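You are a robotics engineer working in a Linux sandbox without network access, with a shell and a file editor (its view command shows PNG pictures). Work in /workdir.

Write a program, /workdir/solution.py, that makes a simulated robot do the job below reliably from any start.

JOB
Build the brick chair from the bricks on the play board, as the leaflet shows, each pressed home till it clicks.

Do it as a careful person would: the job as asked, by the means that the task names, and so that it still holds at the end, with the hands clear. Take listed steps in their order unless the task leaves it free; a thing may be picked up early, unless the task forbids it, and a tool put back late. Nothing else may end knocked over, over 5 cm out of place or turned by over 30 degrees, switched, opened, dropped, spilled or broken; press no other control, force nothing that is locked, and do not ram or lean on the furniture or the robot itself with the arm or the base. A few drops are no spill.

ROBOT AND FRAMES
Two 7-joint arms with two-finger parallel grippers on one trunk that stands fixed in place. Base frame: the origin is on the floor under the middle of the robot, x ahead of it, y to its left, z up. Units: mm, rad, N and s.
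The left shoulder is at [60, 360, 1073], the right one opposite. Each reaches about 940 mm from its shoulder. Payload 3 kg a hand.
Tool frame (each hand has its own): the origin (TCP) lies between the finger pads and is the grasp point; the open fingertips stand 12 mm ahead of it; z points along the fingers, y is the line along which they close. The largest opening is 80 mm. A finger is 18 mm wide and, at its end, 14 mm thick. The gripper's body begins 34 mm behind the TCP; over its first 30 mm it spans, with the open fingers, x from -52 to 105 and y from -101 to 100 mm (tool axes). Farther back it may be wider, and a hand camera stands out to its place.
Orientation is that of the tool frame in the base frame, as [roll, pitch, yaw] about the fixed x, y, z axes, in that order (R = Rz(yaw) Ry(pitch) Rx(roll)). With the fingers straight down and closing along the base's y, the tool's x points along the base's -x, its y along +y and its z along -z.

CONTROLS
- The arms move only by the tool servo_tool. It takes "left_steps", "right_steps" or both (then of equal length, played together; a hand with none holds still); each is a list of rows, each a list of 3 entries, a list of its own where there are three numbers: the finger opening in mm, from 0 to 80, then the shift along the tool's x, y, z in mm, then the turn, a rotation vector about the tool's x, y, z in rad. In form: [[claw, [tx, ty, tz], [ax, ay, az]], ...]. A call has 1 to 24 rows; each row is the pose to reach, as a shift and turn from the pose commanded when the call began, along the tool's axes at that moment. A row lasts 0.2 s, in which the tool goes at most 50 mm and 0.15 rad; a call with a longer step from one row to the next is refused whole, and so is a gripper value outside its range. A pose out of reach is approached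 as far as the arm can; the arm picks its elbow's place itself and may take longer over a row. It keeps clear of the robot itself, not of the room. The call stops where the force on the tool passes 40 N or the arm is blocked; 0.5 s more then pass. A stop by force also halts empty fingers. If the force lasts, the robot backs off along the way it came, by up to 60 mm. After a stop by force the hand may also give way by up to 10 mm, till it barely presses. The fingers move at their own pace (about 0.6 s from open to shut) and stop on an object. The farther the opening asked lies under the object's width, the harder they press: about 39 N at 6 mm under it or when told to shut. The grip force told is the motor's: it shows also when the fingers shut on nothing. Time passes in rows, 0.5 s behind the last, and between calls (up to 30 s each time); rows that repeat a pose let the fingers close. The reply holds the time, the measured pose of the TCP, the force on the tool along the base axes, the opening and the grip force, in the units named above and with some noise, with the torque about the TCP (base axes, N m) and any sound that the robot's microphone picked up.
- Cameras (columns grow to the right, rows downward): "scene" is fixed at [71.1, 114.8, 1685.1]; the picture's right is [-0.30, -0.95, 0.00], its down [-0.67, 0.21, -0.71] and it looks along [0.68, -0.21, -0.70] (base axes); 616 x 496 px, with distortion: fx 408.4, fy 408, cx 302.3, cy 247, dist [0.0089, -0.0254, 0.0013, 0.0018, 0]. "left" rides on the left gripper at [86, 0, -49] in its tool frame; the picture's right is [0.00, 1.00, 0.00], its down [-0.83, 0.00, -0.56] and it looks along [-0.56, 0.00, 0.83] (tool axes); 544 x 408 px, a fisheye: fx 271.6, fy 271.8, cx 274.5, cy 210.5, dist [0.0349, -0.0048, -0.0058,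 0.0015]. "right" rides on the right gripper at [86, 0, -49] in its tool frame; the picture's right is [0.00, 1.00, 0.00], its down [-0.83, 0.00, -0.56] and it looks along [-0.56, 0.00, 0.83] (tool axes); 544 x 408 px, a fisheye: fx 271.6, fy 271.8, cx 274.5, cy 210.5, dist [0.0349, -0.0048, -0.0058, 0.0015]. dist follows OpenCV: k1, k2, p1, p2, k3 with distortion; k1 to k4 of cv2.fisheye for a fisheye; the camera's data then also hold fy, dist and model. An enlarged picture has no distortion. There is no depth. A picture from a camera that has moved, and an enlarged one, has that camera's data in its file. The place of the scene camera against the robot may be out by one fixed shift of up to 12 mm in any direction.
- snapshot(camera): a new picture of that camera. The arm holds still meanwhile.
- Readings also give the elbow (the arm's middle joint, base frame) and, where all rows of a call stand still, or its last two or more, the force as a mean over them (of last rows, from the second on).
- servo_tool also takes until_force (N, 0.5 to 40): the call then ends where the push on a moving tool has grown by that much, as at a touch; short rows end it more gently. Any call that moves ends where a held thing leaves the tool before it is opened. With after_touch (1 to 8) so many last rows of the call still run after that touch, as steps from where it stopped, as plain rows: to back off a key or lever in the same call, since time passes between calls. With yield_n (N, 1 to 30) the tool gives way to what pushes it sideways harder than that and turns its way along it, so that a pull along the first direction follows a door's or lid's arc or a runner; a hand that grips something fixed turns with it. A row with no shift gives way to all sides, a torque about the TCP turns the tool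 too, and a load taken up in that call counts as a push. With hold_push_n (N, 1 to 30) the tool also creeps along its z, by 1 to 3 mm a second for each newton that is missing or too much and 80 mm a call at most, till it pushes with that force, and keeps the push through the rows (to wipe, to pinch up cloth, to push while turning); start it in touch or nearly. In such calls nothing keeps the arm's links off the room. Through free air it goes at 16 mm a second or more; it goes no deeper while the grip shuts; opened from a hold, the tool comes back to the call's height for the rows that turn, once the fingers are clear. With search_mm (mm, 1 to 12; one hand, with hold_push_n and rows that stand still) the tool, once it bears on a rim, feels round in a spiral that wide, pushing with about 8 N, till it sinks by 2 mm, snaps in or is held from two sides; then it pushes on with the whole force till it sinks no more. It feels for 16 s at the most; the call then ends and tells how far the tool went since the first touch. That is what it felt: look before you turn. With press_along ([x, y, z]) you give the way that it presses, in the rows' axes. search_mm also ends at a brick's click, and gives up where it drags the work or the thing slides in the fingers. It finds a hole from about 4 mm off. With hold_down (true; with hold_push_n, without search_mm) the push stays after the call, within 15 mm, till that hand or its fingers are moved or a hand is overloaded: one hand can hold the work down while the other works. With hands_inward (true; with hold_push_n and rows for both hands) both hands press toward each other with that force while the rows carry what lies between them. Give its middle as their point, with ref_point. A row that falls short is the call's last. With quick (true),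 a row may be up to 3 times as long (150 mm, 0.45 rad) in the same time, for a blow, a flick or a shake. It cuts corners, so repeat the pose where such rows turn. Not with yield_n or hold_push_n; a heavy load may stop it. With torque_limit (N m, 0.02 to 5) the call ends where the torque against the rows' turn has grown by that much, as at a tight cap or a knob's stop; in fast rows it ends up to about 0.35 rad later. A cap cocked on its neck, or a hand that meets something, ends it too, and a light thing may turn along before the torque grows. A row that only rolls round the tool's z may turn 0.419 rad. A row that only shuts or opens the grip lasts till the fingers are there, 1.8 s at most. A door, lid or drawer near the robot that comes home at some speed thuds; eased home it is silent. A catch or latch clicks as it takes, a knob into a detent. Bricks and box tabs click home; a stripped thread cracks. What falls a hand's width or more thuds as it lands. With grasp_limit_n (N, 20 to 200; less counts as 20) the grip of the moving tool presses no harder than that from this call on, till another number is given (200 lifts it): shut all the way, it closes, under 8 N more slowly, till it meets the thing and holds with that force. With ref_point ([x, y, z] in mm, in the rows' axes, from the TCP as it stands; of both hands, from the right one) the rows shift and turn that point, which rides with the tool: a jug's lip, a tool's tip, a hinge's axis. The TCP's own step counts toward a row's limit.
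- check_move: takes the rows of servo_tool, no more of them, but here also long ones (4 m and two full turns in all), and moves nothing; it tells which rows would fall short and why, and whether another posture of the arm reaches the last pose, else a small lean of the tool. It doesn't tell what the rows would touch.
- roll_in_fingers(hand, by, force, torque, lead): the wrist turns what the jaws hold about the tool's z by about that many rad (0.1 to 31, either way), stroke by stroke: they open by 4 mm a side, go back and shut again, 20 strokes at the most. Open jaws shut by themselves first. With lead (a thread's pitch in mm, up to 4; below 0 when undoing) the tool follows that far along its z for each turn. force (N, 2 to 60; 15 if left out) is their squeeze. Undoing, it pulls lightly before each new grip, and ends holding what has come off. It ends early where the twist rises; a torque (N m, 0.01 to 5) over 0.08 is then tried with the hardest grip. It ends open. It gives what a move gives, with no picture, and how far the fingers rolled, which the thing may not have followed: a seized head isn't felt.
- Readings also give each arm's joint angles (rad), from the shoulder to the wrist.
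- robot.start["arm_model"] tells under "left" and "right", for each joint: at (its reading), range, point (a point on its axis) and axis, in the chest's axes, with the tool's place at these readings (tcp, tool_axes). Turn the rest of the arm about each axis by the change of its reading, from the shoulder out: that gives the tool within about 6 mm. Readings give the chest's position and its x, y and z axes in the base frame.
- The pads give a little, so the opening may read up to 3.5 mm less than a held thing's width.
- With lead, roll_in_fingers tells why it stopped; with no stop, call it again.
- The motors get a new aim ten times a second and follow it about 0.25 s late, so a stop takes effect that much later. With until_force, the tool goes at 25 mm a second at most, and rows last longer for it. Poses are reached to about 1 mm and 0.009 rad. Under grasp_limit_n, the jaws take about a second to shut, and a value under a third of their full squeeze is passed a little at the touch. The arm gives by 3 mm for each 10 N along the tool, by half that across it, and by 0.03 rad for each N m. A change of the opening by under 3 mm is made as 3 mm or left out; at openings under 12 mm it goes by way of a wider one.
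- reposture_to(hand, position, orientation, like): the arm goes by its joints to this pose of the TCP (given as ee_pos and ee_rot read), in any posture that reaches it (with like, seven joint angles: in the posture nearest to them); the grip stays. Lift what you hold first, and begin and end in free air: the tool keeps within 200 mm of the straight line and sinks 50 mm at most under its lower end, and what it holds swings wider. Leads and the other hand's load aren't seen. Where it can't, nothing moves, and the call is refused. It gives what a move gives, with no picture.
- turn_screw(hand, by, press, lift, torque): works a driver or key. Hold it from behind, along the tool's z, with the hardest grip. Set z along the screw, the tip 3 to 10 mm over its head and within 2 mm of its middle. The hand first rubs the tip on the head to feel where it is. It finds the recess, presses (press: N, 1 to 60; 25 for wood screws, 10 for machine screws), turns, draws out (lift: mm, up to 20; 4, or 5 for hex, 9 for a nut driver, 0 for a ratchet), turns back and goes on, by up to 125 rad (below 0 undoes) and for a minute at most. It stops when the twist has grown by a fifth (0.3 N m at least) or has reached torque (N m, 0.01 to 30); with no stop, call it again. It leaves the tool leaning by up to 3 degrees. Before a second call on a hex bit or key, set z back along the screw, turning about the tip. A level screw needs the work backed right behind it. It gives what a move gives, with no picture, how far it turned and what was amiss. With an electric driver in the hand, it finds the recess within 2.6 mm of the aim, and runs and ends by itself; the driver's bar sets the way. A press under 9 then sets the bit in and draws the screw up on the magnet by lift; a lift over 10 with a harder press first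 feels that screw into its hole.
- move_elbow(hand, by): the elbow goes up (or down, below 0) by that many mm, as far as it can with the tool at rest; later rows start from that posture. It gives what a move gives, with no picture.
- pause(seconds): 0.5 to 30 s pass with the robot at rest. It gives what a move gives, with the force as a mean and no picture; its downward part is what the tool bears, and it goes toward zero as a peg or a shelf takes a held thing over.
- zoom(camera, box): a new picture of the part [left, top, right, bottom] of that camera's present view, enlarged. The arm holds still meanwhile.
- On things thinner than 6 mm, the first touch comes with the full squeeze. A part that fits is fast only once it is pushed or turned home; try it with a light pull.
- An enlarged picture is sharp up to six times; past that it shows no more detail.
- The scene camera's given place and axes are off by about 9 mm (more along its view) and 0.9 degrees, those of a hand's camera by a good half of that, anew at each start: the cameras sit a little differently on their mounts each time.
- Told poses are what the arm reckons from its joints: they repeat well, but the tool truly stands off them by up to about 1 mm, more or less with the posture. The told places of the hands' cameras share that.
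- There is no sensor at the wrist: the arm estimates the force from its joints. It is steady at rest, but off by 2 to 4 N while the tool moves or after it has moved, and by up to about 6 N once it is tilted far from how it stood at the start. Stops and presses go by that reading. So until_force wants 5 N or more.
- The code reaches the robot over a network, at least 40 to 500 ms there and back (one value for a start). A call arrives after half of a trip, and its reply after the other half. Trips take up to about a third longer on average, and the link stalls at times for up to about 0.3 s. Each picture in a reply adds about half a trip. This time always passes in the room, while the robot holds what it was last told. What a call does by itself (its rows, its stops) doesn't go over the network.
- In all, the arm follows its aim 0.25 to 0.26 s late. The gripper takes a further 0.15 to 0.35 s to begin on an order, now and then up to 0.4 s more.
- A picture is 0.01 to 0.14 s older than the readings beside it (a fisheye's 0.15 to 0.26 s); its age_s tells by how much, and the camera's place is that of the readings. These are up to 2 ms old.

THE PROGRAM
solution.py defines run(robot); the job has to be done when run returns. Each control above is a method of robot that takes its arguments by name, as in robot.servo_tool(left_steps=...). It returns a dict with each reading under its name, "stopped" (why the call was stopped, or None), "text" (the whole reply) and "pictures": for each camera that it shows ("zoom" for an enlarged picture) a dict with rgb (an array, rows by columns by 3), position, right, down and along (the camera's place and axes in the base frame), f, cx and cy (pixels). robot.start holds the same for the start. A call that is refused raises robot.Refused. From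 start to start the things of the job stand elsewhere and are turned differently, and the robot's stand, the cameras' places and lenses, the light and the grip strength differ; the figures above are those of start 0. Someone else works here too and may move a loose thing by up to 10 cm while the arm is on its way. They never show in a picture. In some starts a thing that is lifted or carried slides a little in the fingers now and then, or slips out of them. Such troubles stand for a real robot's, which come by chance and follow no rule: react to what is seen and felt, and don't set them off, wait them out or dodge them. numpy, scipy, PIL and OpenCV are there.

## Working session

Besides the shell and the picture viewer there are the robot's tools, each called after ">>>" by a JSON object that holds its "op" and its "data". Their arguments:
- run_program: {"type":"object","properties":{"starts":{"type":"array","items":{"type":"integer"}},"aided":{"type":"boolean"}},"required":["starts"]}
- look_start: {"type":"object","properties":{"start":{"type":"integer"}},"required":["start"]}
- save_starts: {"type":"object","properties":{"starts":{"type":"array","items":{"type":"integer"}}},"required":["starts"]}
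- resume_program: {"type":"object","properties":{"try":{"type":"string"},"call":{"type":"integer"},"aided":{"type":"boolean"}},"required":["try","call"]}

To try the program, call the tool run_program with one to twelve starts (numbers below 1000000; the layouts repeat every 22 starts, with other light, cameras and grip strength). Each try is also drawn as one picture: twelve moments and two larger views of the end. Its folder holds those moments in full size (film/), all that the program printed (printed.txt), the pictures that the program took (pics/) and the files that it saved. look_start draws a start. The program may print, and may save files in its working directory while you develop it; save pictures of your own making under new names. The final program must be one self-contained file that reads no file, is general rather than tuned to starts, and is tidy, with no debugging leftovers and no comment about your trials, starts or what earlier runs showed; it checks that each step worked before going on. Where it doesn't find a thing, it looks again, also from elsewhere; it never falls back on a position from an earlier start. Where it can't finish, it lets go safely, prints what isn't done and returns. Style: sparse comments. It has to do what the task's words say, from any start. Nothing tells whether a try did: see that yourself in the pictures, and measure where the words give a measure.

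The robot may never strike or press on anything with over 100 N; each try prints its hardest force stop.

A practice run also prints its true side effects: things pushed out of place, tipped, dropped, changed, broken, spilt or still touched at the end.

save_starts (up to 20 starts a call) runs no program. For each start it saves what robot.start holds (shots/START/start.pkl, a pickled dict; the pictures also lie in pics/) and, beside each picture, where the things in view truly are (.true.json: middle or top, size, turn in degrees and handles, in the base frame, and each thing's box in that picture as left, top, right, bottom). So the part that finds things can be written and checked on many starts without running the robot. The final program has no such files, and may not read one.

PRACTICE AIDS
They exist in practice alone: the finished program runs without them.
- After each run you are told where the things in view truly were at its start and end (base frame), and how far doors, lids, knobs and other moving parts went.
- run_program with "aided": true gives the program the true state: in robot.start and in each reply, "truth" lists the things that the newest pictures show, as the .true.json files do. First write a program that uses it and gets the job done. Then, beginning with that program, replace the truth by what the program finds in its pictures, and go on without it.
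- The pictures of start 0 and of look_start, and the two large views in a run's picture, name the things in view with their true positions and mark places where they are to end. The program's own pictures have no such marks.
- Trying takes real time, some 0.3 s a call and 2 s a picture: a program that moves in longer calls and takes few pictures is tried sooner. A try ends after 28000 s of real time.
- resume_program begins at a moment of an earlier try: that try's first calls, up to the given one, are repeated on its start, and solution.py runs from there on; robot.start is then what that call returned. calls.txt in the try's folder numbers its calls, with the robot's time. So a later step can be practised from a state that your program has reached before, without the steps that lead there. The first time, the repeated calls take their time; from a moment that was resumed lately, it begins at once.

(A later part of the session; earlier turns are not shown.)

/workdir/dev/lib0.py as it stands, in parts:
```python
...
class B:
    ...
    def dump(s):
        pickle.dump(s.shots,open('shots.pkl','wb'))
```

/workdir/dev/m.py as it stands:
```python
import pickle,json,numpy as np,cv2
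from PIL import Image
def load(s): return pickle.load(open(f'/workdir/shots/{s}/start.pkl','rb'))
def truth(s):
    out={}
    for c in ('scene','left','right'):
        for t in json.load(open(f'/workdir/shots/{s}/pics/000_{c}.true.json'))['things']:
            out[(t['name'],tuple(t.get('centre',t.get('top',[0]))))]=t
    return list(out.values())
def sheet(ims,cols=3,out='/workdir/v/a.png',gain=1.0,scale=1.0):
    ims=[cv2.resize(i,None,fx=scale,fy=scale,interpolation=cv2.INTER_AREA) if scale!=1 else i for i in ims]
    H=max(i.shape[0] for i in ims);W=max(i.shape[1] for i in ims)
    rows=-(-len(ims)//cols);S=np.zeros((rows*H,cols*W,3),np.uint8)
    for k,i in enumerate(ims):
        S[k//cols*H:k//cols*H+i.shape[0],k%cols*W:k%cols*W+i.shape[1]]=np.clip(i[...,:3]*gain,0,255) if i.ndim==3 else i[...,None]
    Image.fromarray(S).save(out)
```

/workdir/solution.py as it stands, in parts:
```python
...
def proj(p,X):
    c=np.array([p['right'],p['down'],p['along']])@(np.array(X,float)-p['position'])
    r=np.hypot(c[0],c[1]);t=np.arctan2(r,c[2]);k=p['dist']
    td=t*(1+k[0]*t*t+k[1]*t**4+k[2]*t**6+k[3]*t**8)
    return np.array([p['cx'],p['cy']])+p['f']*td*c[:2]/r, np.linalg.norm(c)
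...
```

View /workdir/v/a.png

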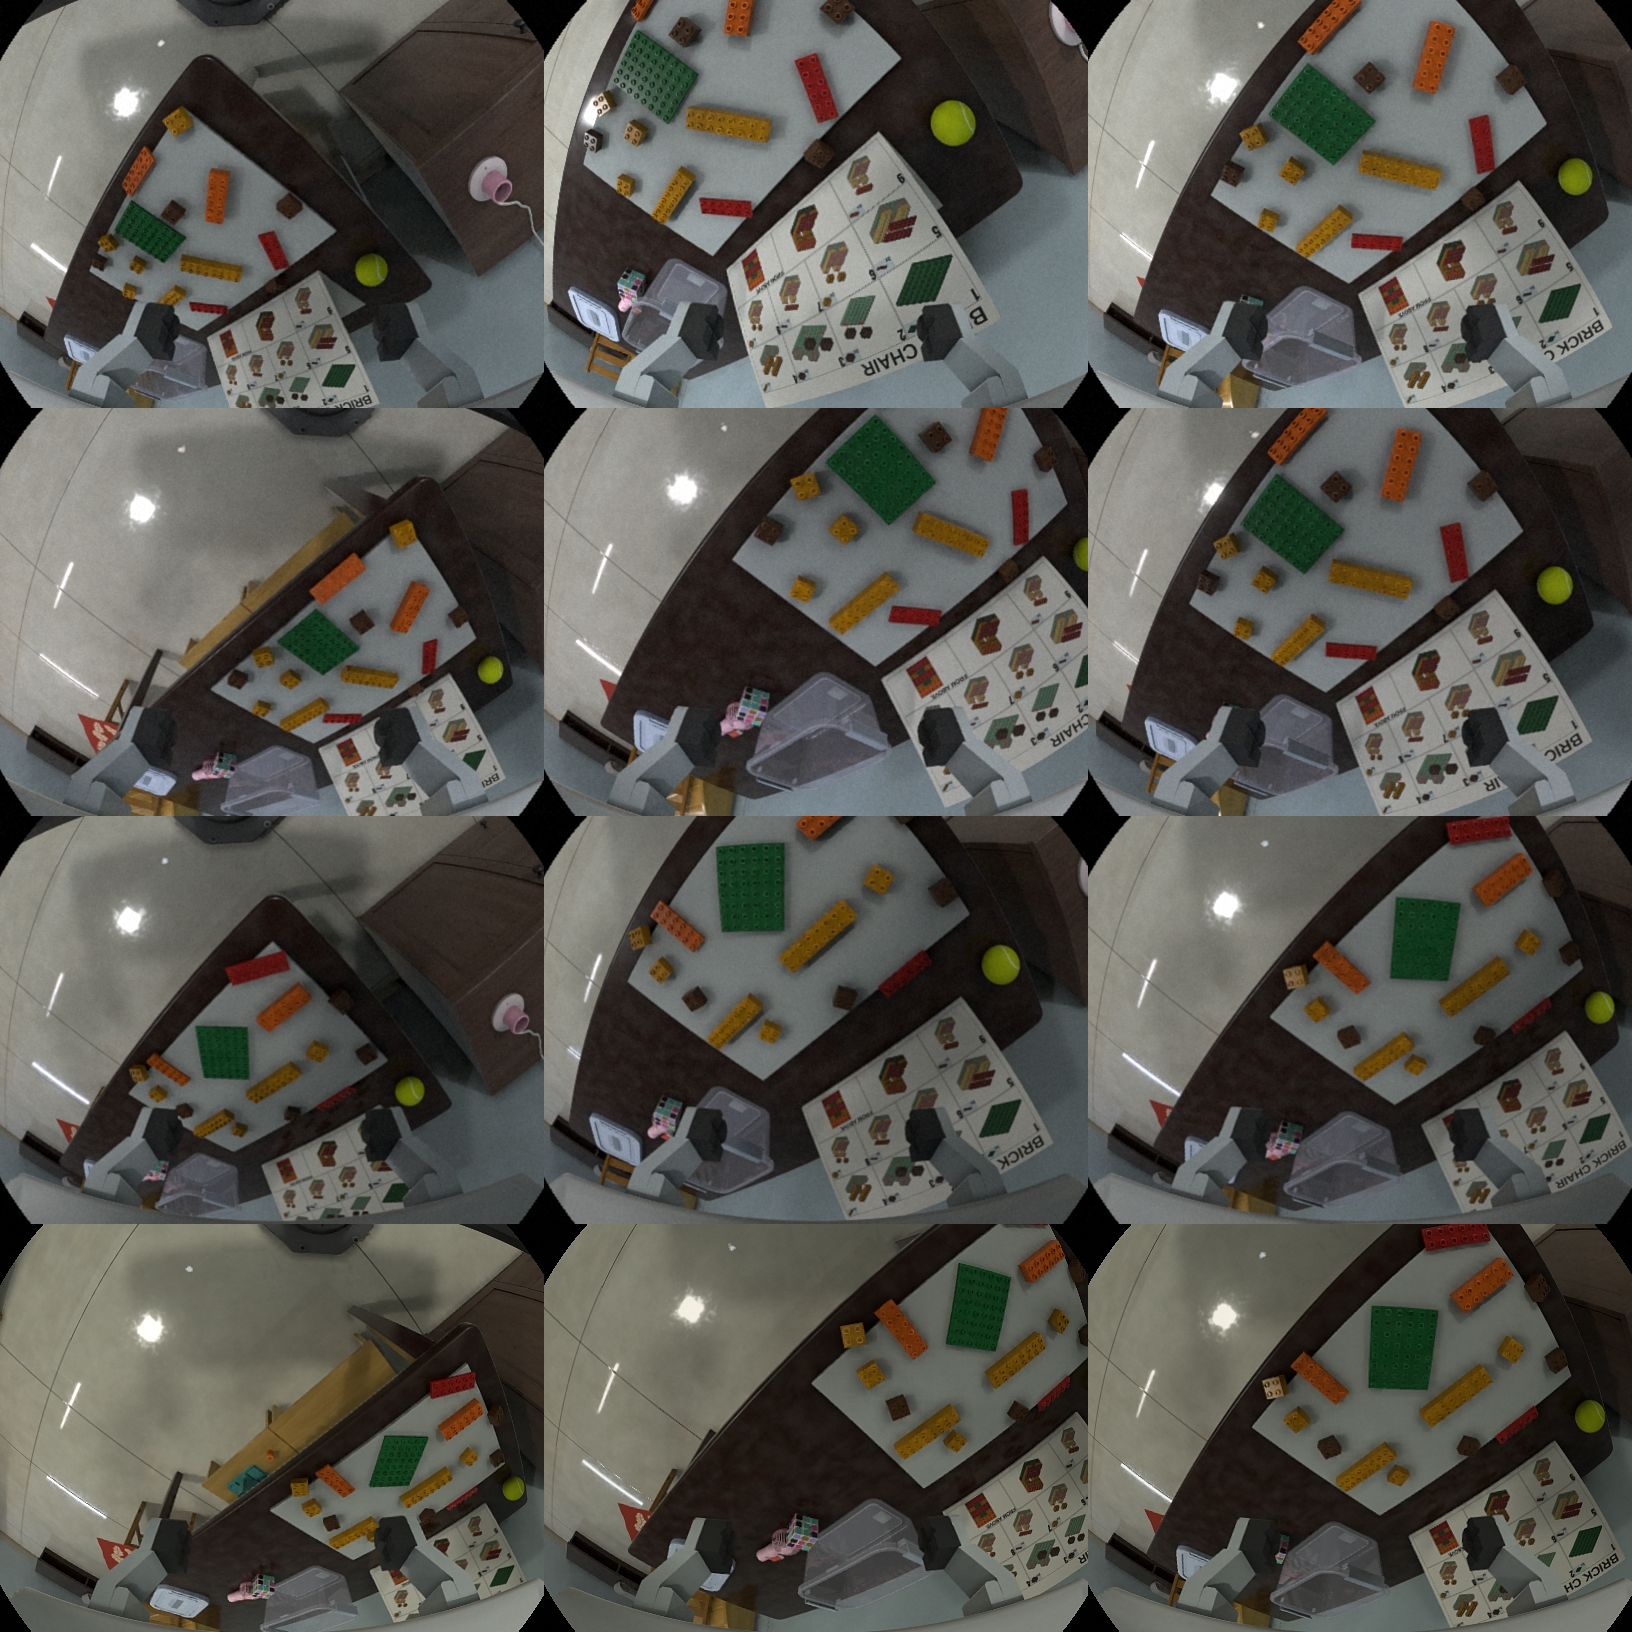

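View /workdir/v/b.png

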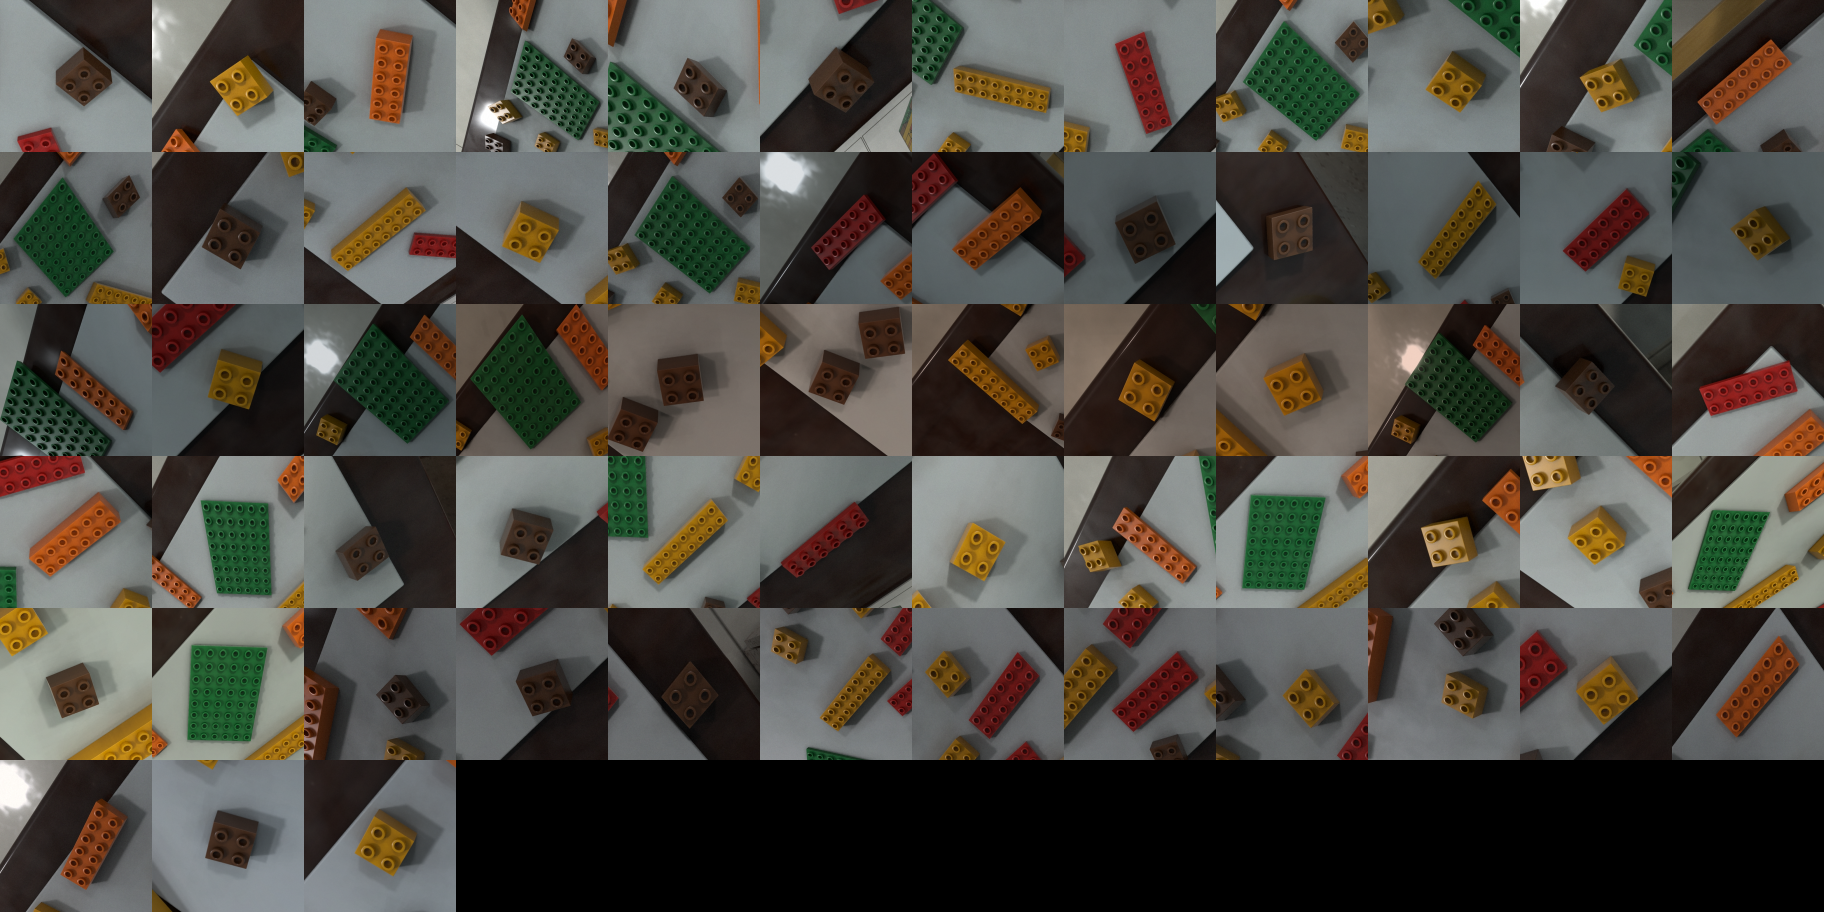

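```bash
cd /workdir; cat > dev/p1_geom.py <<'E'
"""Builds the brick chair of the leaflet, guided by the two hand cameras."""
import itertools
from collections import namedtuple

import cv2
import numpy as np
from scipy import ndimage
from scipy.spatial.transform import Rotation

PITCH, BRICK, PLATE, PLAY = 16.0, 19.2, 6.4, 0.1
STUD_R, HOLE_R, STUD_H = 4.7, 3.1, 4.4
UP = np.array([0.0, 0.0, 1.0])

Kind = namedtuple("Kind", "name colour nx ny height")
BASE = Kind("green base plate", "green", 8, 6, PLATE)
LEG = Kind("brown 2x2 brick", "brown", 2, 2, BRICK)
BEAM = Kind("yellow 2x8 brick", "yellow", 8, 2, BRICK)
SLAT = Kind("red 2x6 plate", "red", 6, 2, PLATE)
POST = Kind("yellow 2x2 brick", "yellow", 2, 2, BRICK)
RAIL = Kind("orange 2x6 plate", "orange", 6, 2, PLATE)
CREST = Kind("orange 2x6 brick", "orange", 6, 2, BRICK)
KINDS = (BASE, LEG, BEAM, SLAT, POST, RAIL, CREST)


# ---------------------------------------------------------------- geometry

def pose(position=(0, 0, 0), turn=(0, 0, 0)):
    T = np.eye(4)
    T[:3, :3] = Rotation.from_rotvec(turn).as_matrix()
    T[:3, 3] = position
    return T


def flat(position, yaw):
    return pose(position, (0, 0, yaw))


def inv(T):
    out = np.eye(4)
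    out[:3, :3] = T[:3, :3].T
    out[:3, 3] = -T[:3, :3].T @ T[:3, 3]
    return out


def apply(T, points):
    return np.asarray(points, float) @ T[:3, :3].T + T[:3, 3]


def turn_of(T):
    return Rotation.from_matrix(T[:3, :3]).as_rotvec()


def yaw_of(T):
    return np.arctan2(T[1, 0], T[0, 0])


def tilt_of(T):
    return np.arccos(np.clip(T[2, 2], -1, 1))


def shifted(T, by):
    return pose(by) @ T


def norm(v):
    return np.linalg.norm(v, axis=-1)


def unit(v):
    return v / np.maximum(norm(v), 1e-9)[..., None]


def wrap(angle, period=2 * np.pi):
    return (angle + period / 2) % period - period / 2


def half_size(kind):
    return np.array([kind.nx * PITCH / 2 - PLAY, kind.ny * PITCH / 2 - PLAY, kind.height / 2])


def middle(kind, T):
    return apply(T, (0, 0, kind.height / 2))


def studs(kind):
    return np.array([((i - (kind.nx - 1) / 2) * PITCH, (j - (kind.ny - 1) / 2) * PITCH)
                     for i in range(kind.nx) for j in range(kind.ny)])


def bounds(kind, with_studs=True):
    x, y, _ = half_size(kind)
    return np.array([[-x, -y, 0], [x, y, kind.height + STUD_H * with_studs]])


def corners(box):
    return np.array(list(itertools.product(*np.transpose(box))))


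def segment(a, b, step):
    a, b = np.array(a, float), np.array(b, float)
    n = max(2, int(round(norm(b - a) / step)))
    return a + np.outer((np.arange(n) + 0.5) / n, b - a), np.tile(unit(b - a), (n, 1))


def circle(centre, radius, n):
    a = (np.arange(n) + 0.5) * 2 * np.pi / n
    c, s = np.cos(a), np.sin(a)
    return centre + radius * np.c_[c, s, 0 * a], np.c_[-s, c, 0 * a]


def crosses_box(points, eye, box):
    ray = eye - points
    ray[np.abs(ray) < 1e-9] = 1e-9
    a, b = (box[0] - points) / ray, (box[1] - points) / ray
    enter, leave = np.minimum(a, b).max(1), np.maximum(a, b).min(1)
    return (leave > np.maximum(enter, 0)) & (enter < 1)


def crosses_piece(points, eye, kind, margin):
    """Whether the sight lines from points to eye (all in the piece's frame) pass through the piece."""
    hit = crosses_box(points, eye, bounds(kind, False) + [[-margin], [margin]])
    ray = eye - points
    rise = np.where(np.abs(ray[:, 2]) < 1e-6, 1e-6, ray[:, 2])
    ends = (np.array([[kind.height], [kind.height + STUD_H + margin]]) - points[:, 2]) / rise
    t0, t1 = np.clip(np.sort(ends, axis=0), 0, 1)
    k = np.flatnonzero((t1 > t0) & ~hit)
    to_stud, across = studs(kind) - points[k, None, :2], ray[k, None, :2]
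    t = (to_stud * across).sum(-1) / np.maximum((across ** 2).sum(-1), 1e-9)
    t = np.clip(t, t0[k, None], t1[k, None])
    hit[k] = norm(to_stud - t[..., None] * across).min(1) < STUD_R + margin
    return hit
E
cat > dev/p2_vision.py <<'E'


# ---------------------------------------------------------------- pictures

def camera_pose(picture):
    T = np.eye(4)
    axes = np.array([picture["right"], picture["down"], picture["along"]], float).T
    T[:3, :3] = Rotation.from_matrix(axes).as_matrix()
    T[:3, 3] = picture["position"]
    return T


class View:
    """A picture with its lens and the pose of its camera."""

    def __init__(self, picture, camera, tool=None, gap=80.0, gains=1.0):
        self.rgb = np.asarray(picture["rgb"], np.float32) * np.float32(gains)
        self.focal = np.array([picture["f"], picture.get("fy", picture["f"])], float)
        self.centre = np.array([picture["cx"], picture["cy"]], float)
        self.dist = picture["dist"] if picture.get("model") == "fisheye" else None
        self.size = np.array(self.rgb.shape[1::-1])
        self.camera, self.tool, self.gap = camera, tool, gap
        self._edges = {}

    @property
    def eye(self):
        return self.camera[:3, 3]

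    def project(self, points):
        p = apply(inv(self.camera), points)
        if self.dist is None:
            return p[..., :2] / np.maximum(p[..., 2:], 1e-3) * self.focal + self.centre
        r = np.maximum(norm(p[..., :2]), 1e-9)
        angle = np.minimum(np.arctan2(r, p[..., 2]), 1.7)
        bent = angle * np.polyval([*self.dist[::-1], 1], angle ** 2)
        return p[..., :2] * (bent / r)[..., None] * self.focal + self.centre

    def rays(self, pixels):
        q = (np.asarray(pixels, float) - self.centre) / self.focal
        if self.dist is None:
            return unit(np.concatenate([q, np.ones_like(q[..., :1])], -1)) @ self.camera[:3, :3].T
        angle = bent = norm(q)
        for _ in range(6):
            angle = bent / np.polyval([*self.dist[::-1], 1], angle ** 2)
        ray = np.concatenate([unit(q) * np.sin(angle)[..., None], np.cos(angle)[..., None]], -1)
        return ray @ self.camera[:3, :3].T

    def at_height(self, pixels, z):
        ray = self.rays(pixels)
        return self.eye + ray * ((z - self.eye[2]) / np.minimum(ray[..., 2], -1e-3))[..., None]

    def inside(self, pixels, border=3):
        ok = np.all((pixels > border) & (pixels < self.size - 1 - border), axis=-1)
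        if self.dist is not None:
            ok &= norm((pixels - self.centre) / self.focal) < 1.03
        return ok

    def scale(self, point):
        """Pixels to the millimetre at a point."""
        a, b = self.project([point, point + self.camera[:3, 0]])
        return norm(b - a)

    def edges(self, blur):
        """Colour gradients as doubled-angle vectors, so that an edge's sign plays no part."""
        if blur not in self._edges:
            image = cv2.GaussianBlur(np.sqrt(self.rgb + 8), (0, 0), blur)
            gx, gy = (cv2.Sobel(image, -1, *d, ksize=3, scale=blur / 8) for d in ((1, 0), (0, 1)))
            self._edges[blur] = np.dstack([(gx * gx - gy * gy).sum(2), 2 * (gx * gy).sum(2)])
        return self._edges[blur]

    def clear(self, points, pieces=()):
        """Which points are in the picture and hidden neither by the hand nor by the given pieces."""
        seen = self.inside(self.project(points))
        if self.tool is not None:
            back = inv(self.tool)
            for box in finger_shadows(self.gap):
                seen &= ~crosses_box(apply(back, points), apply(back, self.eye), box)
        for kind, T in pieces:
            back = inv(T)
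            seen &= ~crosses_piece(apply(back, points), apply(back, self.eye), kind, 0.8)
        return seen


def sample(image, pixels):
    pixels = np.asarray(pixels, np.float32)
    grid = pixels.reshape(-1, 1, 2) if pixels.ndim < 3 else pixels
    values = cv2.remap(image, grid, None, cv2.INTER_LINEAR, borderMode=cv2.BORDER_REPLICATE)
    return values.reshape(pixels.shape[:-1] + image.shape[2:])


def finger_shadows(gap):
    boxes = [np.array([[-34, -104, -110], [34, 104, -35.0]])]
    for (y0, y1, z0, z1) in ((0.8, 16, -9, 13), (6, 23, -20, -8), (12, 29, -50, -19)):
        box = np.array([[-11.5, gap / 2 + y0, z0], [11.5, gap / 2 + y1, z1]])
        boxes += [box, np.sort(box * [1, -1, 1], axis=0)]
    return boxes


# ---------------------------------------------------------------- fitting edge models

def piece_edges(kind, step=1.6, around=16):
    c = corners(bounds(kind, False))
    parts = [segment(a, b, step) for a, b in itertools.combinations(c, 2) if np.sum(a != b) == 1]
    for x, y in studs(kind):
        top = np.array([x, y, kind.height + STUD_H])
        parts += [circle(top, HOLE_R, around), circle(top, STUD_R, around),
                  circle(top - STUD_H * UP, STUD_R, around)]
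    return tuple(np.vstack(p) for p in zip(*parts))


def visible_edges(view, kind, T, others=(), **density):
    points, tangents = piece_edges(kind, **density)
    seen = ~crosses_piece(points, apply(inv(T), view.eye), kind, -0.05)
    seen &= view.clear(apply(T, points), others)
    return points[seen], tangents[seen]


def normals_in(view, points, tangents):
    pixels = view.project(points)
    along = unit(view.project(points + 0.1 * tangents) - pixels)
    return pixels, np.stack([-along[..., 1], along[..., 0]], -1)


def doubled(normals):
    x, y = normals[..., 0], normals[..., 1]
    return np.stack([x * x - y * y, 2 * x * y], -1)


def edge_candidates(view, pixels, normals, reach):
    """Offsets and strengths of the picture's edges along each normal."""
    offsets = np.arange(-np.ceil(reach) - 1, np.ceil(reach) + 2)
    field = sample(view.edges(1.0), pixels[:, None] + offsets[:, None] * normals[:, None])
    g = np.sqrt(np.maximum((field * doubled(normals)[:, None]).sum(-1), 0))
    a, b, c = g[:, :-2], g[:, 1:-1], g[:, 2:]
    peak = (b >= a) & (b > c)
    place = offsets[1:-1] + np.where(peak, 0.5 * (a - c) / np.minimum(a - 2 * b + c, -1e-6), 0)
    return place, peak * b * b / (b * b + 0.02)


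def fit_edges(models, T, reach, prior=None):
    """Moves pose T till its edges lie on the pictures' edges.

    models(T) yields (view, points, tangents) in T's frame; reach is the doubt in mm;
    prior is (pose, six deviations along its axes). Returns the pose and a score from 0 to 1.
    """
    score, floor = 0.0, 0.22
    for width in (reach, max(reach / 2.5, floor), floor):
        jac, place, strength, scale = [], [], [], []
        for view, points, tangents in models(T):
            if len(points) < 10:
                continue
            px = view.scale(apply(T, points.mean(0)))
            pixels, normals = normals_in(view, apply(T, points), tangents @ T[:3, :3].T)
            nudges = [pose(d[:3], d[3:]) for d in np.eye(6) * 1e-4]
            jac.append(np.stack([((view.project(apply(T @ d, points)) - pixels) * normals).sum(1)
                                 for d in nudges], 1) / 1e-4 / px)
            where, how = edge_candidates(view, pixels, normals, 2.5 * width * px + 1)
            best = np.argsort(-how * np.exp(-(where / (3 * width * px + 2)) ** 2), axis=1)[:, :4]
            place.append(np.take_along_axis(where, best, 1) / px)
            strength.append(np.take_along_axis(how, best, 1))
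            scale.append(np.full(len(points), px))
        if not jac:
            return T, 0.0
        jac, place, strength, scale = (np.concatenate(v) for v in (jac, place, strength, scale))
        step = np.zeros(6)
        for spread in np.geomspace(width, max(width / 2.5, floor), 10):
            sigma = np.maximum(spread, 0.6 / scale)
            match = strength * np.exp(-0.5 * ((place - (jac @ step)[:, None]) / sigma[:, None]) ** 2)
            total = match.sum(1) + 1e-9
            weight = total / (total + 0.3) / sigma ** 2 / 20
            H = jac.T @ (jac * weight[:, None]) + np.diag([1e-3] * 3 + [1.0] * 3)
            g = jac.T @ (weight * (match * place).sum(1) / total)
            if prior is not None:
                off, firmness = inv(T) @ prior[0], np.asarray(prior[1], float) ** -2
                H, g = H + np.diag(firmness), g + firmness * np.r_[off[:3, 3], turn_of(off)]
            step = np.linalg.solve(H, g)
        T, score = T @ pose(step[:3], step[3:]), match.max(1).mean()
    return T, score


def fit_piece(views, kind, T, reach=1.2, prior=None, others=()):
    return fit_edges(lambda P: [(v, *visible_edges(v, kind, P, others)) for v in views], T, reach, prior)


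def match_poses(view, models, window, keep=5):
    """Slides each (pose, points, tangents) over the picture by up to window mm; returns the best poses."""
    anchor = apply(models[0][0], models[0][1].mean(0))
    px = view.scale(anchor)
    shrink = min(1.0, 1.3 / px)
    field = view.edges(round(max(1.0, 0.3 * px), 1))
    field = cv2.resize(field / (norm(field)[..., None] + 0.03), None, fx=shrink, fy=shrink, interpolation=cv2.INTER_AREA)
    field = cv2.GaussianBlur(field, (0, 0), 0.8)
    w = int(np.ceil(window * px * shrink))
    padded = np.pad(field[..., 0] - 1j * field[..., 1], w + 1).astype(np.complex64)
    windows = np.lib.stride_tricks.sliding_window_view(padded, (2 * w + 1, 2 * w + 1))
    found = []
    for T, points, tangents in models:
        pixels, normals = normals_in(view, apply(T, points), tangents @ T[:3, :3].T)
        x, y = np.clip(np.rint((pixels + 0.5) * shrink + 0.5).astype(int), 0, np.array(windows.shape[1::-1]) - 1).T
        wanted = (doubled(normals) @ [1, 1j]).astype(np.complex64)
        score = (wanted @ windows[y, x].reshape(len(x), -1)).real.reshape(2 * w + 1, -1) / len(x)
        for _ in range(2):
            row, col = np.unravel_index(score.argmax(), score.shape)
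            found.append((score[row, col], T, apply(T, points.mean(0)), np.array([col - w, row - w]) / shrink))
            score[max(row - 8, 0):row + 9, max(col - 8, 0):col + 9] = -1
    best = []
    for _, T, centre, slide in sorted(found, key=lambda f: -f[0])[:60]:
        ray = view.rays(view.project(centre) + slide)
        T = shifted(T, view.eye + ray * norm(centre - view.eye) - centre)
        if all(norm(T[:3, 3] - P[:3, 3]) > 3 or norm(turn_of(inv(P) @ T)) > 0.2 for P in best):
            best.append(T)
            if len(best) == keep:
                break
    return best
E
cat > dev/v.py <<'E'
import sys,pickle,json,glob,time
from PIL import Image
for f in sorted(glob.glob('/workdir/dev/p[0-9]_*.py')): exec(compile(open(f).read(),f,'exec'))
from m import sheet,truth,load
np.set_printoptions(precision=2,suppress=True,linewidth=200)
def kind_of(t):
    return [k for k in KINDS if k.colour in t['name'] and sorted([k.nx*16,k.ny*16])==sorted(t['size'][:2]) and abs(k.height+4.2-t['size'][2])<2][0]
def true_pose(t):
    k=kind_of(t); y=np.radians(t['yaw'])+(np.pi/2 if k is BASE else 0)
    return flat(np.array(t['centre'])-[0,0,(k.height+STUD_H)/2],y)
def draw(view,items,up=1,col=(0,255,255)):
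    im=np.clip(view.rgb*min(2.0,230/np.percentile(view.rgb,98)),0,255).astype('uint8')
    im=cv2.resize(im,None,fx=up,fy=up,interpolation=cv2.INTER_CUBIC)
    for pts in items:
        for u in (view.project(pts)+.5)*up-.5:
            if 0<=u[0]<im.shape[1]-1 and 0<=u[1]<im.shape[0]-1: im[int(u[1]+.5),int(u[0]+.5)]=col; 
            if up>1 and 0<=u[0]<im.shape[1]-2 and 0<=u[1]<im.shape[0]-2: im[int(u[1]):int(u[1])+2,int(u[0]):int(u[0])+2]=col
    return im
def hyps(view,kind,c,tilts=((0,0),),n=None):
    out=[]
    per=np.pi/2 if kind.nx==kind.ny else np.pi
    for a,b in tilts:
        for y in np.arange(0,per,1.6/(kind.nx*8)):
            T=pose(c)@flat((0,0,0),y)@pose(turn=(a,b,0))@pose((0,0,-kind.height/2))
            out.append((T,*visible_edges(view,kind,T,step=3,around=8)))
    return out
E
cat > dev/t1.py <<'E'
from v import *
S=pickle.load(open('/workdir/runs/004_start4/shots.pkl','rb'))
tr=S[1]['truth']
ims=[]
for i,k,c in ((3,BASE,[578,-27,792]),(11,LEG,[503,42,799]),(14,LEG,[503,42,861])):
    p=S[i];v=View(p,camera_pose(p),p['tool'] if i==3 else None,p['gap'])
    t=time.time();H=hyps(v,k,c);t1=time.time()
    B=match_poses(v,H,12);t2=time.time()
    R=[fit_piece([v],k,T) for T in B]
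    print(t1-t,t2-t1,time.time()-t2)
    for T,s in R: print(T[:3,3],np.degrees(yaw_of(T)),np.degrees(tilt_of(T)),s)
    T=max(R,key=lambda r:r[1])[0]
    im=draw(v,[apply(T,visible_edges(v,k,T)[0])],up=2)
    ims.append(im[{3:100,11:100,14:0}[i]:,150:900][:750])
sheet(ims)
E
cd dev; python3 t1.py
```

```text
1.7933151721954346 0.2664313316345215 0.35080909729003906
[577.79 -26.37 789.1 ] 43.60782338955275 0.596920226999894 0.6189371692030283
[577.78 -26.42 789.04] 133.56224707846178 0.5259252603371394 0.419108607793325
[566.68 -37.52 788.05] 42.742363249706415 1.2994051879122417 0.33420315107141124
[588.86 -38.05 789.02] 133.57477557312683 0.5229161499432343 0.4409155553619808
[579.55 -24.19 787.09] 38.22526737452413 2.6281491870248073 0.15021521126897602
0.0702199935913086 0.10302615165710449 0.15175819396972656
[503.76  41.47 788.22] 49.208331246355726 0.576829804484605 0.8289538960224445
[489.45  54.04 789.18] 49.8803003555964 8.113162998673042 0.3464027222127711
[503.78  42.6  787.87] 43.738754194748296 0.9749588668204288 0.35742401886541364
[503.76  41.48 788.21] 49.21458935631493 0.5877187605737592 0.8270486656864612
[513.32  32.14 788.83] 53.171061922522235 3.5940390145224264 0.28322869605802253
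0.052512407302856445 0.09454727172851562 0.11531901359558105
[503.03  41.41 851.08] 49.35862907009646 0.4442067315559765 0.7360246597105479
[503.42  42.28 850.89] 52.40565921203588 2.0388300581603853 0.5131743298188731
[510.81  49.64 850.61] 47.311322053897605 2.6778121811220146 0.24950968335998563
[496.27  45.05 846.22] 54.75766941312583 5.9739316431297915 0.23741020370794977
[493.21  41.34 855.62] 21.127192335512984 3.1001073859842303 0.24594215983667853
```

View /workdir/v/a.png

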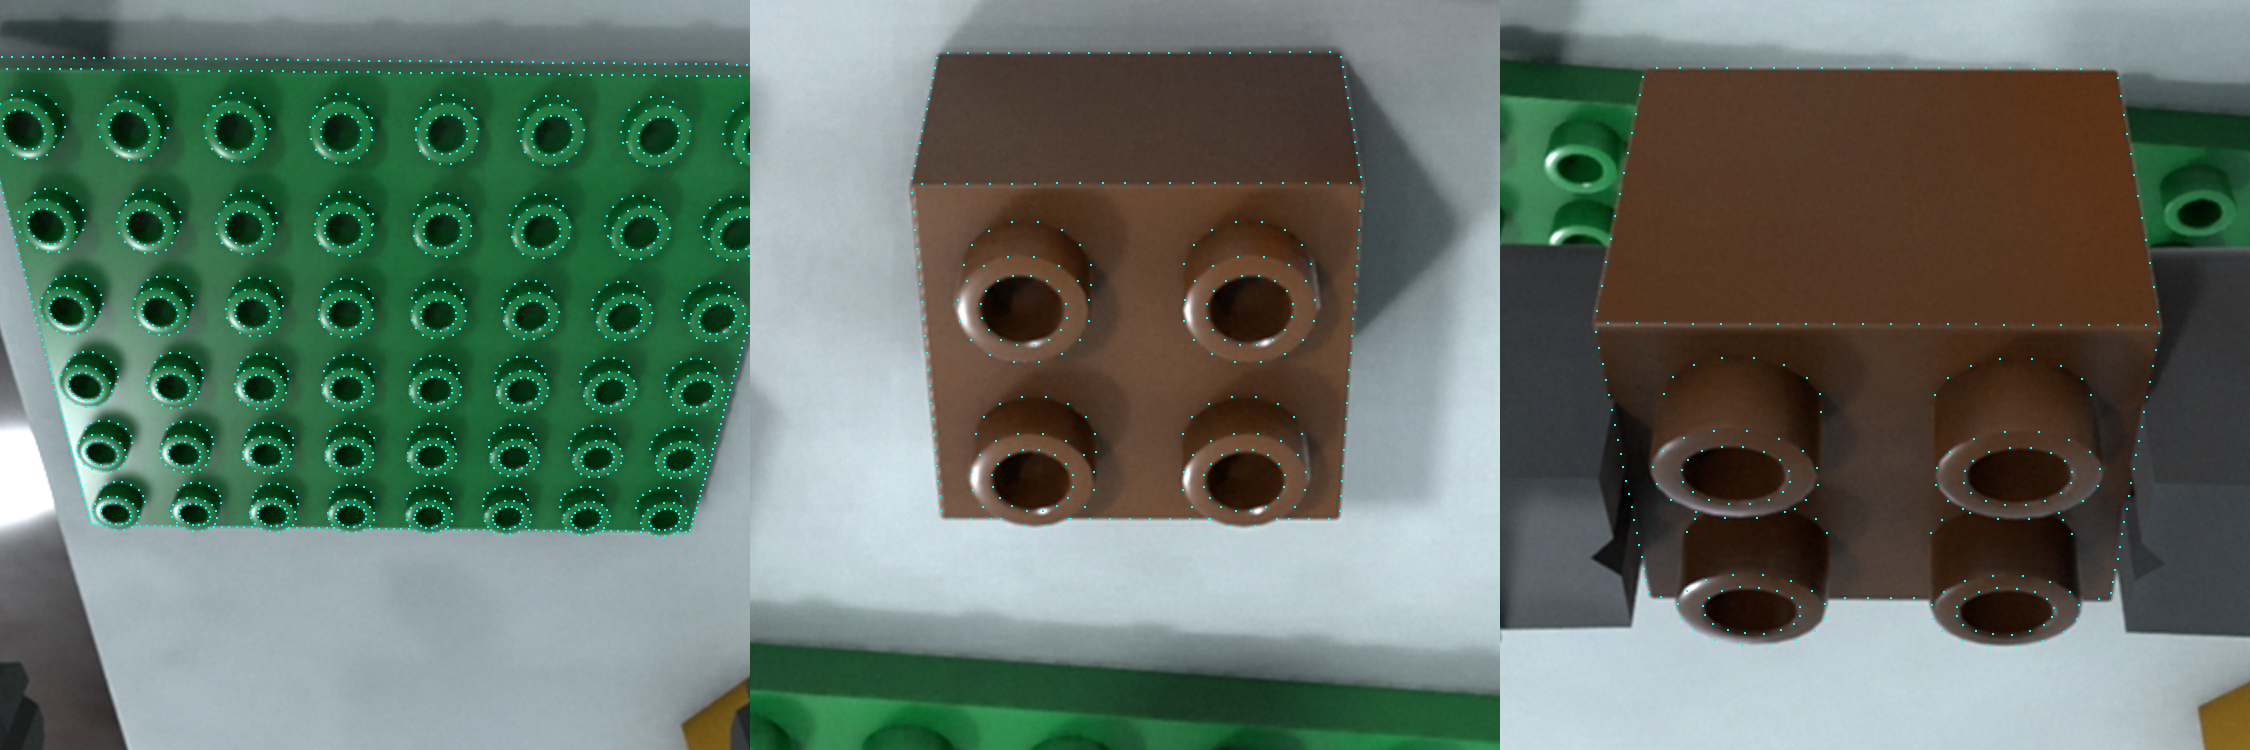

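```bash
cd /workdir/dev; cat > t2.py <<'E'
import v as V
from v import *
D=[]
for s in (7,13,15,19):
    S=pickle.load(open(f'/workdir/runs/006_start{s}/shots.pkl','rb'))
    for p in S:
        if isinstance(p['tag'],dict) and p['tag']['tilt']==0:
            k=kind_of(p['tag']);v=View(p,camera_pose(p),p['tool'],80);T0=true_pose(p['tag'])
            B=match_poses(v,[(T0,*visible_edges(v,k,T0,step=3,around=8))],12,keep=2)
            T,sc=max([fit_piece([v],k,T) for T in B],key=lambda r:r[1])
            T,sc=fit_piece([v],k,T)
            print(s,p['hand'][0],k.name[:12],T[:3,3]-T0[:3,3],round(np.degrees(tilt_of(T)),1),round(sc,2),round(v.scale(T[:3,3]),1)) if s==7 or sc<.5 else 0
            D.append((v,k,T))
S=pickle.load(open('/workdir/runs/004_start4/shots.pkl','rb'))
for i,k,c,y in ((3,BASE,[577.79,-26.37,789.1],43.6),(11,LEG,[503.76,41.47,788.22],49.2),(14,LEG,[503.03,41.41,851.08],49.36)):
    v=View(S[i],camera_pose(S[i]));D.append((v,k,fit_piece([v],k,flat(c,np.radians(y)))[0]))
pickle.dump(D,open('/tmp/D.pkl','wb'))
D=[d for d in D if d[0].scale(d[2][:3,3])>3.6]
print(len(D))
def ev(): 
    return np.mean([fit_piece([v],k._replace(height=V.BRICK if k.height>10 else V.PLATE),T,reach=.4)[1] for v,k,T in D])
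for it in range(2):
  for n,d in (('STUD_R',.1),('HOLE_R',.1),('STUD_H',.15),('PLAY',.08),('BRICK',.15),('PLATE',.15)):
    x=getattr(V,n);r=[]
    for e in (-d,0,d):
        setattr(V,n,x+e);r.append(ev())
    c=r[0]-2*r[1]+r[2];x+=np.clip(d*.5*(r[0]-r[2])/c,-d*1.5,d*1.5) if c<0 else d*np.sign(r[2]-r[0]);setattr(V,n,x);print(n,round(x,3),np.array(r)*100)
E
time python3 t2.py; python3 -c "
from v import *
ims=[]
for s in (7,13):
    S=pickle.load(open(f'/workdir/runs/006_start{s}/shots.pkl','rb'))
    ims+=[p['rgb'] for p in S if p['tag'] in ('fl','f0','f40') and p['hand']==('left' if s==7 else 'right')]
sheet(ims,gain=1.4)
"
```

```text
7 l brown 2x2 br [ 4.16  5.55 -3.42] 0.5 0.78 4.3
7 l yellow 2x2 b [ 3.06  2.8  -1.75] 0.2 0.85 4.3
7 l orange 2x6 b [ 4.35  3.6  -3.65] 0.7 0.79 3.5
7 l green base p [2.95 2.88 0.23] 0.6 0.63 1.9
7 l brown 2x2 br [ 1.85  1.21 -3.11] 0.6 0.76 3.4
7 l yellow 2x8 b [ 3.19  3.2  -0.96] 0.2 0.68 2.4
7 l red 2x6 plat [2.24 3.53 0.09] 1.0 0.74 3.2
7 l green base p [1.75 3.8  1.2 ] 0.7 0.7 2.6
7 l yellow 2x2 b [ 4.67  2.96 -3.94] 0.3 0.79 4.4
7 l yellow 2x2 b [ 3.52  1.89 -3.85] 0.3 0.83 4.1
7 r green base p [ 3.8  -0.86 -2.14] 0.5 0.67 2.3
7 r brown 2x2 br [ 3.65 -2.25 -4.22] 0.3 0.74 4.7
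7 r yellow 2x8 b [ 4.71 -1.48 -2.63] 0.8 0.67 2.7
7 r yellow 2x2 b [ 5.78 -2.38 -5.1 ] 0.5 0.78 4.6
7 r green base p [ 2.86 -1.72 -0.47] 0.3 0.69 2.5
27
STUD_R 4.67 [78.53 79.13 76.76]
HOLE_R 2.95 [82.61 79.31 74.88]
STUD_H 4.388 [83.04 83.35 82.93]
PLAY 0.22 [81.27 83.35 84.48]
BRICK 18.975 [84.78 84.63 84.36]
PLATE 6.4 [84.82 84.82 84.82]
STUD_R 4.647 [83.84 84.82 82.14]
HOLE_R 2.917 [84.3  84.92 82.  ]
STUD_H 4.342 [84.97 85.12 84.48]
PLAY 0.253 [84.21 85.12 85.03]
BRICK 18.875 [85.22 85.2  85.06]
PLATE 6.4 [85.24 85.24 85.24]
real	0m19.509s
user	0m22.804s
sys	0m2.040s
```

View /workdir/v/a.png

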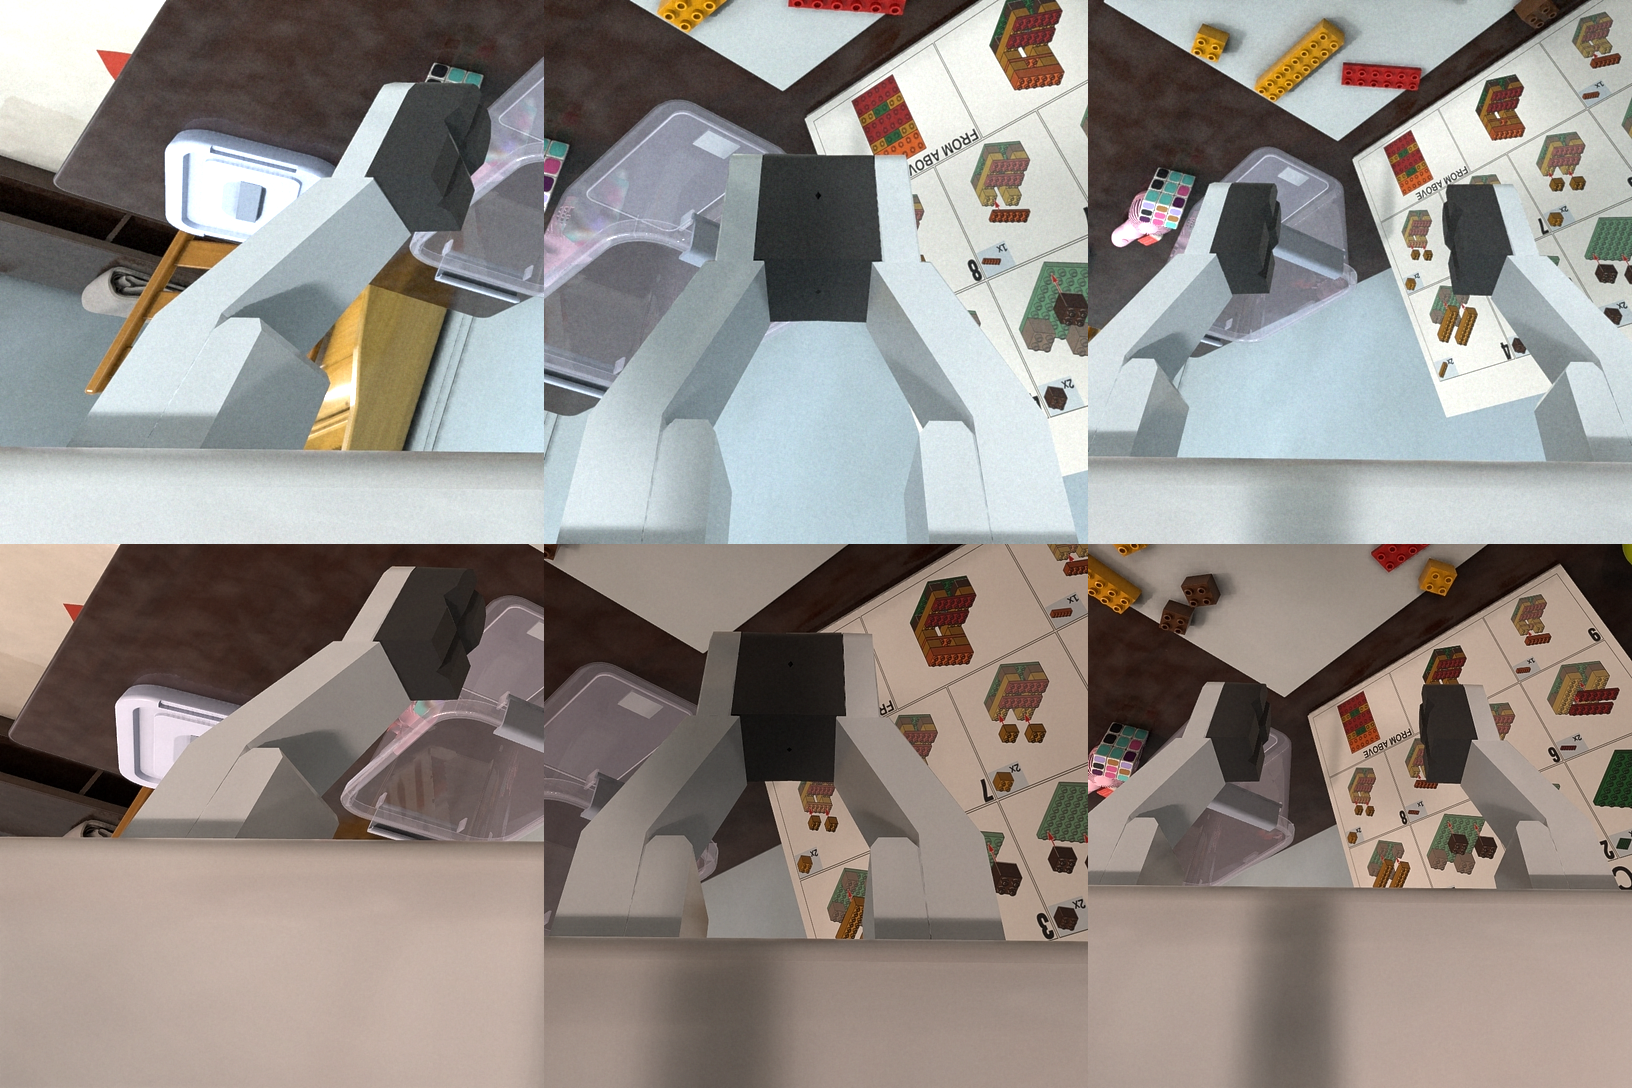

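```bash
cd /workdir/dev; sed -i 's/^PITCH, BRICK, PLATE, PLAY = .*/PITCH, BRICK, PLATE, PLAY = 16.0, 19.2, 6.4, 0.22/; s/^STUD_R, HOLE_R, STUD_H = .*/STUD_R, HOLE_R, STUD_H = 4.65, 2.93, 4.4/' p1_geom.py; cat > t3.py <<'E'
from v import *
from scipy.optimize import least_squares
cams={};nom={}
for s in (7,13,15,19):
    S=pickle.load(open(f'/workdir/runs/006_start{s}/shots.pkl','rb'))
    for h in ('left','right'):
        obs=[]
        N=[inv(p['tool'])@camera_pose(p) for p in S if p['hand']==h]
        N0=N[0]@pose(np.mean([(inv(N[0])@n)[:3,3] for n in N],0),np.mean([turn_of(inv(N[0])@n) for n in N],0))
        for p in S:
            if p['hand']==h and isinstance(p['tag'],dict) and p['tag']['tilt']==0:
                k=kind_of(p['tag']);v=View(p,camera_pose(p),p['tool'],80);T0=true_pose(p['tag'])
                T0[2,3]=p['tag']['foot_top_z'][0]
                B=match_poses(v,[(T0,*visible_edges(v,k,T0,step=3,around=8))],12,keep=2)
                T,sc=max([fit_piece([v],k,T) for T in B],key=lambda r:r[1])
                T,sc=fit_piece([v],k,T)
                obs.append((v.camera,inv(v.camera)@T,T0,k))
        def res(x,raw=False):
            r=[]
            for C,P,T0,k in obs:
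                T=C@pose(x[:3],x[3:])@P;d=T[:3,3]-T0[:3,3];ray=unit(T0[:3,3]-C[:3,3]);a=d@ray
                if raw: r.append((k.nx,round(a,1),round(norm(d-a*ray),1)));continue
                r+=[*(d-a*ray)/.6,a/(2 if k.nx==2 else .8),*T[:2,2]/(.002 if k is BASE else .008)]
            return r if raw else np.r_[r,x[:3]/5,x[3:]/.01]
        o=least_squares(res,np.zeros(6),x_scale=[1,1,1,.003,.003,.003]);x=o.x
        print(s,h,N0[:3,3],x[:3],x[3:]*1000,' '.join(f'{a}:{b}/{c}' for a,b,c in res(x,True)))
        cams[s,h]=N0@pose(x[:3],x[3:]);nom[s,h]=N0
print(N0)
pickle.dump((cams,nom),open('/tmp/cams.pkl','wb'))
S=pickle.load(open(f'/workdir/runs/006_start7/shots.pkl','rb'))
p=[p for p in S if p['tag']=='f0' and p['hand']=='left'][0]
im=cv2.resize(np.clip(p['rgb'][130:544,0:300]*1.4,0,255).astype('uint8'),None,fx=2.5,fy=2.5,interpolation=cv2.INTER_CUBIC)
for x in range(0,300,50): cv2.putText(im,str(x),(int(x*2.5),12),0,.45,(255,0,0),1);im[:,int(x*2.5)][::6]=(255,0,0)
for y in range(150,544,50): cv2.putText(im,str(y),(0,int((y-130)*2.5)),0,.45,(255,0,0),1);im[int((y-130)*2.5),::6]=(255,0,0)
sheet([im],cols=1)
E
python3 t3.py
```

```text
7 left [ 86.42   0.43 -49.41] [-0.08 -3.75 -0.75] [-4.41 -9.44  0.22] 2:1.8/0.9 2:-0.9/0.3 6:1.6/0.1 8:-0.7/0.5 2:0.9/0.7 8:0.0/0.4 6:0.6/0.2 8:-0.7/0.4 2:1.6/0.5 2:1.1/0.5
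7 right [ 85.85   0.06 -47.35] [-0.15 -0.34 -2.45] [ 4.56  5.04 -1.89] 8:-0.0/0.2 2:0.4/0.3 8:0.8/0.4 2:2.0/0.3 8:-0.6/0.3
13 left [ 85.41   0.39 -49.6 ] [-1.87  1.54  1.99] [-0.49 -1.46 -0.66] 6:-0.3/0.4 2:-0.3/0.3 2:-0.3/0.4 8:-0.2/0.6 6:0.8/0.7 2:0.5/0.4 6:1.0/0.6 2:1.0/0.5 8:-0.3/0.9
13 right [ 86.22  -0.12 -47.22] [  4.57   4.88 -12.26] [ 5.52 -2.28 -4.87] 8:-0.6/0.2 2:0.9/0.2 2:1.8/0.6 8:0.6/0.3 2:-0.3/0.6 2:1.5/0.4 8:0.3/0.4
15 left [ 85.25   0.19 -49.82] [  0.78  -2.98 -11.54] [-2.85  4.23 -0.24] 6:0.1/0.2 6:0.7/0.9 8:-0.4/1.0 2:0.4/0.9 2:1.5/0.2 8:1.0/0.5 2:0.4/0.7 6:0.6/0.5 8:0.0/0.5 2:2.5/0.6
15 right [ 85.97  -0.27 -46.83] [ -2.05   0.9  -11.12] [ 8.48 -2.27  3.96] 8:0.1/0.2 2:1.0/0.5 8:0.1/0.4
19 left [ 86.3    0.84 -50.5 ] [-4.36  2.07 -4.09] [ 5.71 -3.26 -0.81] 2:0.9/1.0 2:0.3/0.3 2:-1.8/0.5 8:0.7/0.2 6:-0.2/0.3 6:1.7/0.7 2:0.8/0.2 2:0.7/0.6 2:1.2/0.2 6:-0.6/1.1 6:0.0/0.3
19 right [ 85.62  -0.06 -46.34] [1.09 0.71 0.73] [ 7.08 -2.31 -0.76] 2:0.6/0.4 2:0.1/0.4
[[ -0.    -0.83  -0.56  85.62]
 [  1.    -0.    -0.    -0.06]
 [ -0.    -0.56   0.83 -46.34]
 [  0.     0.     0.     1.  ]]
```

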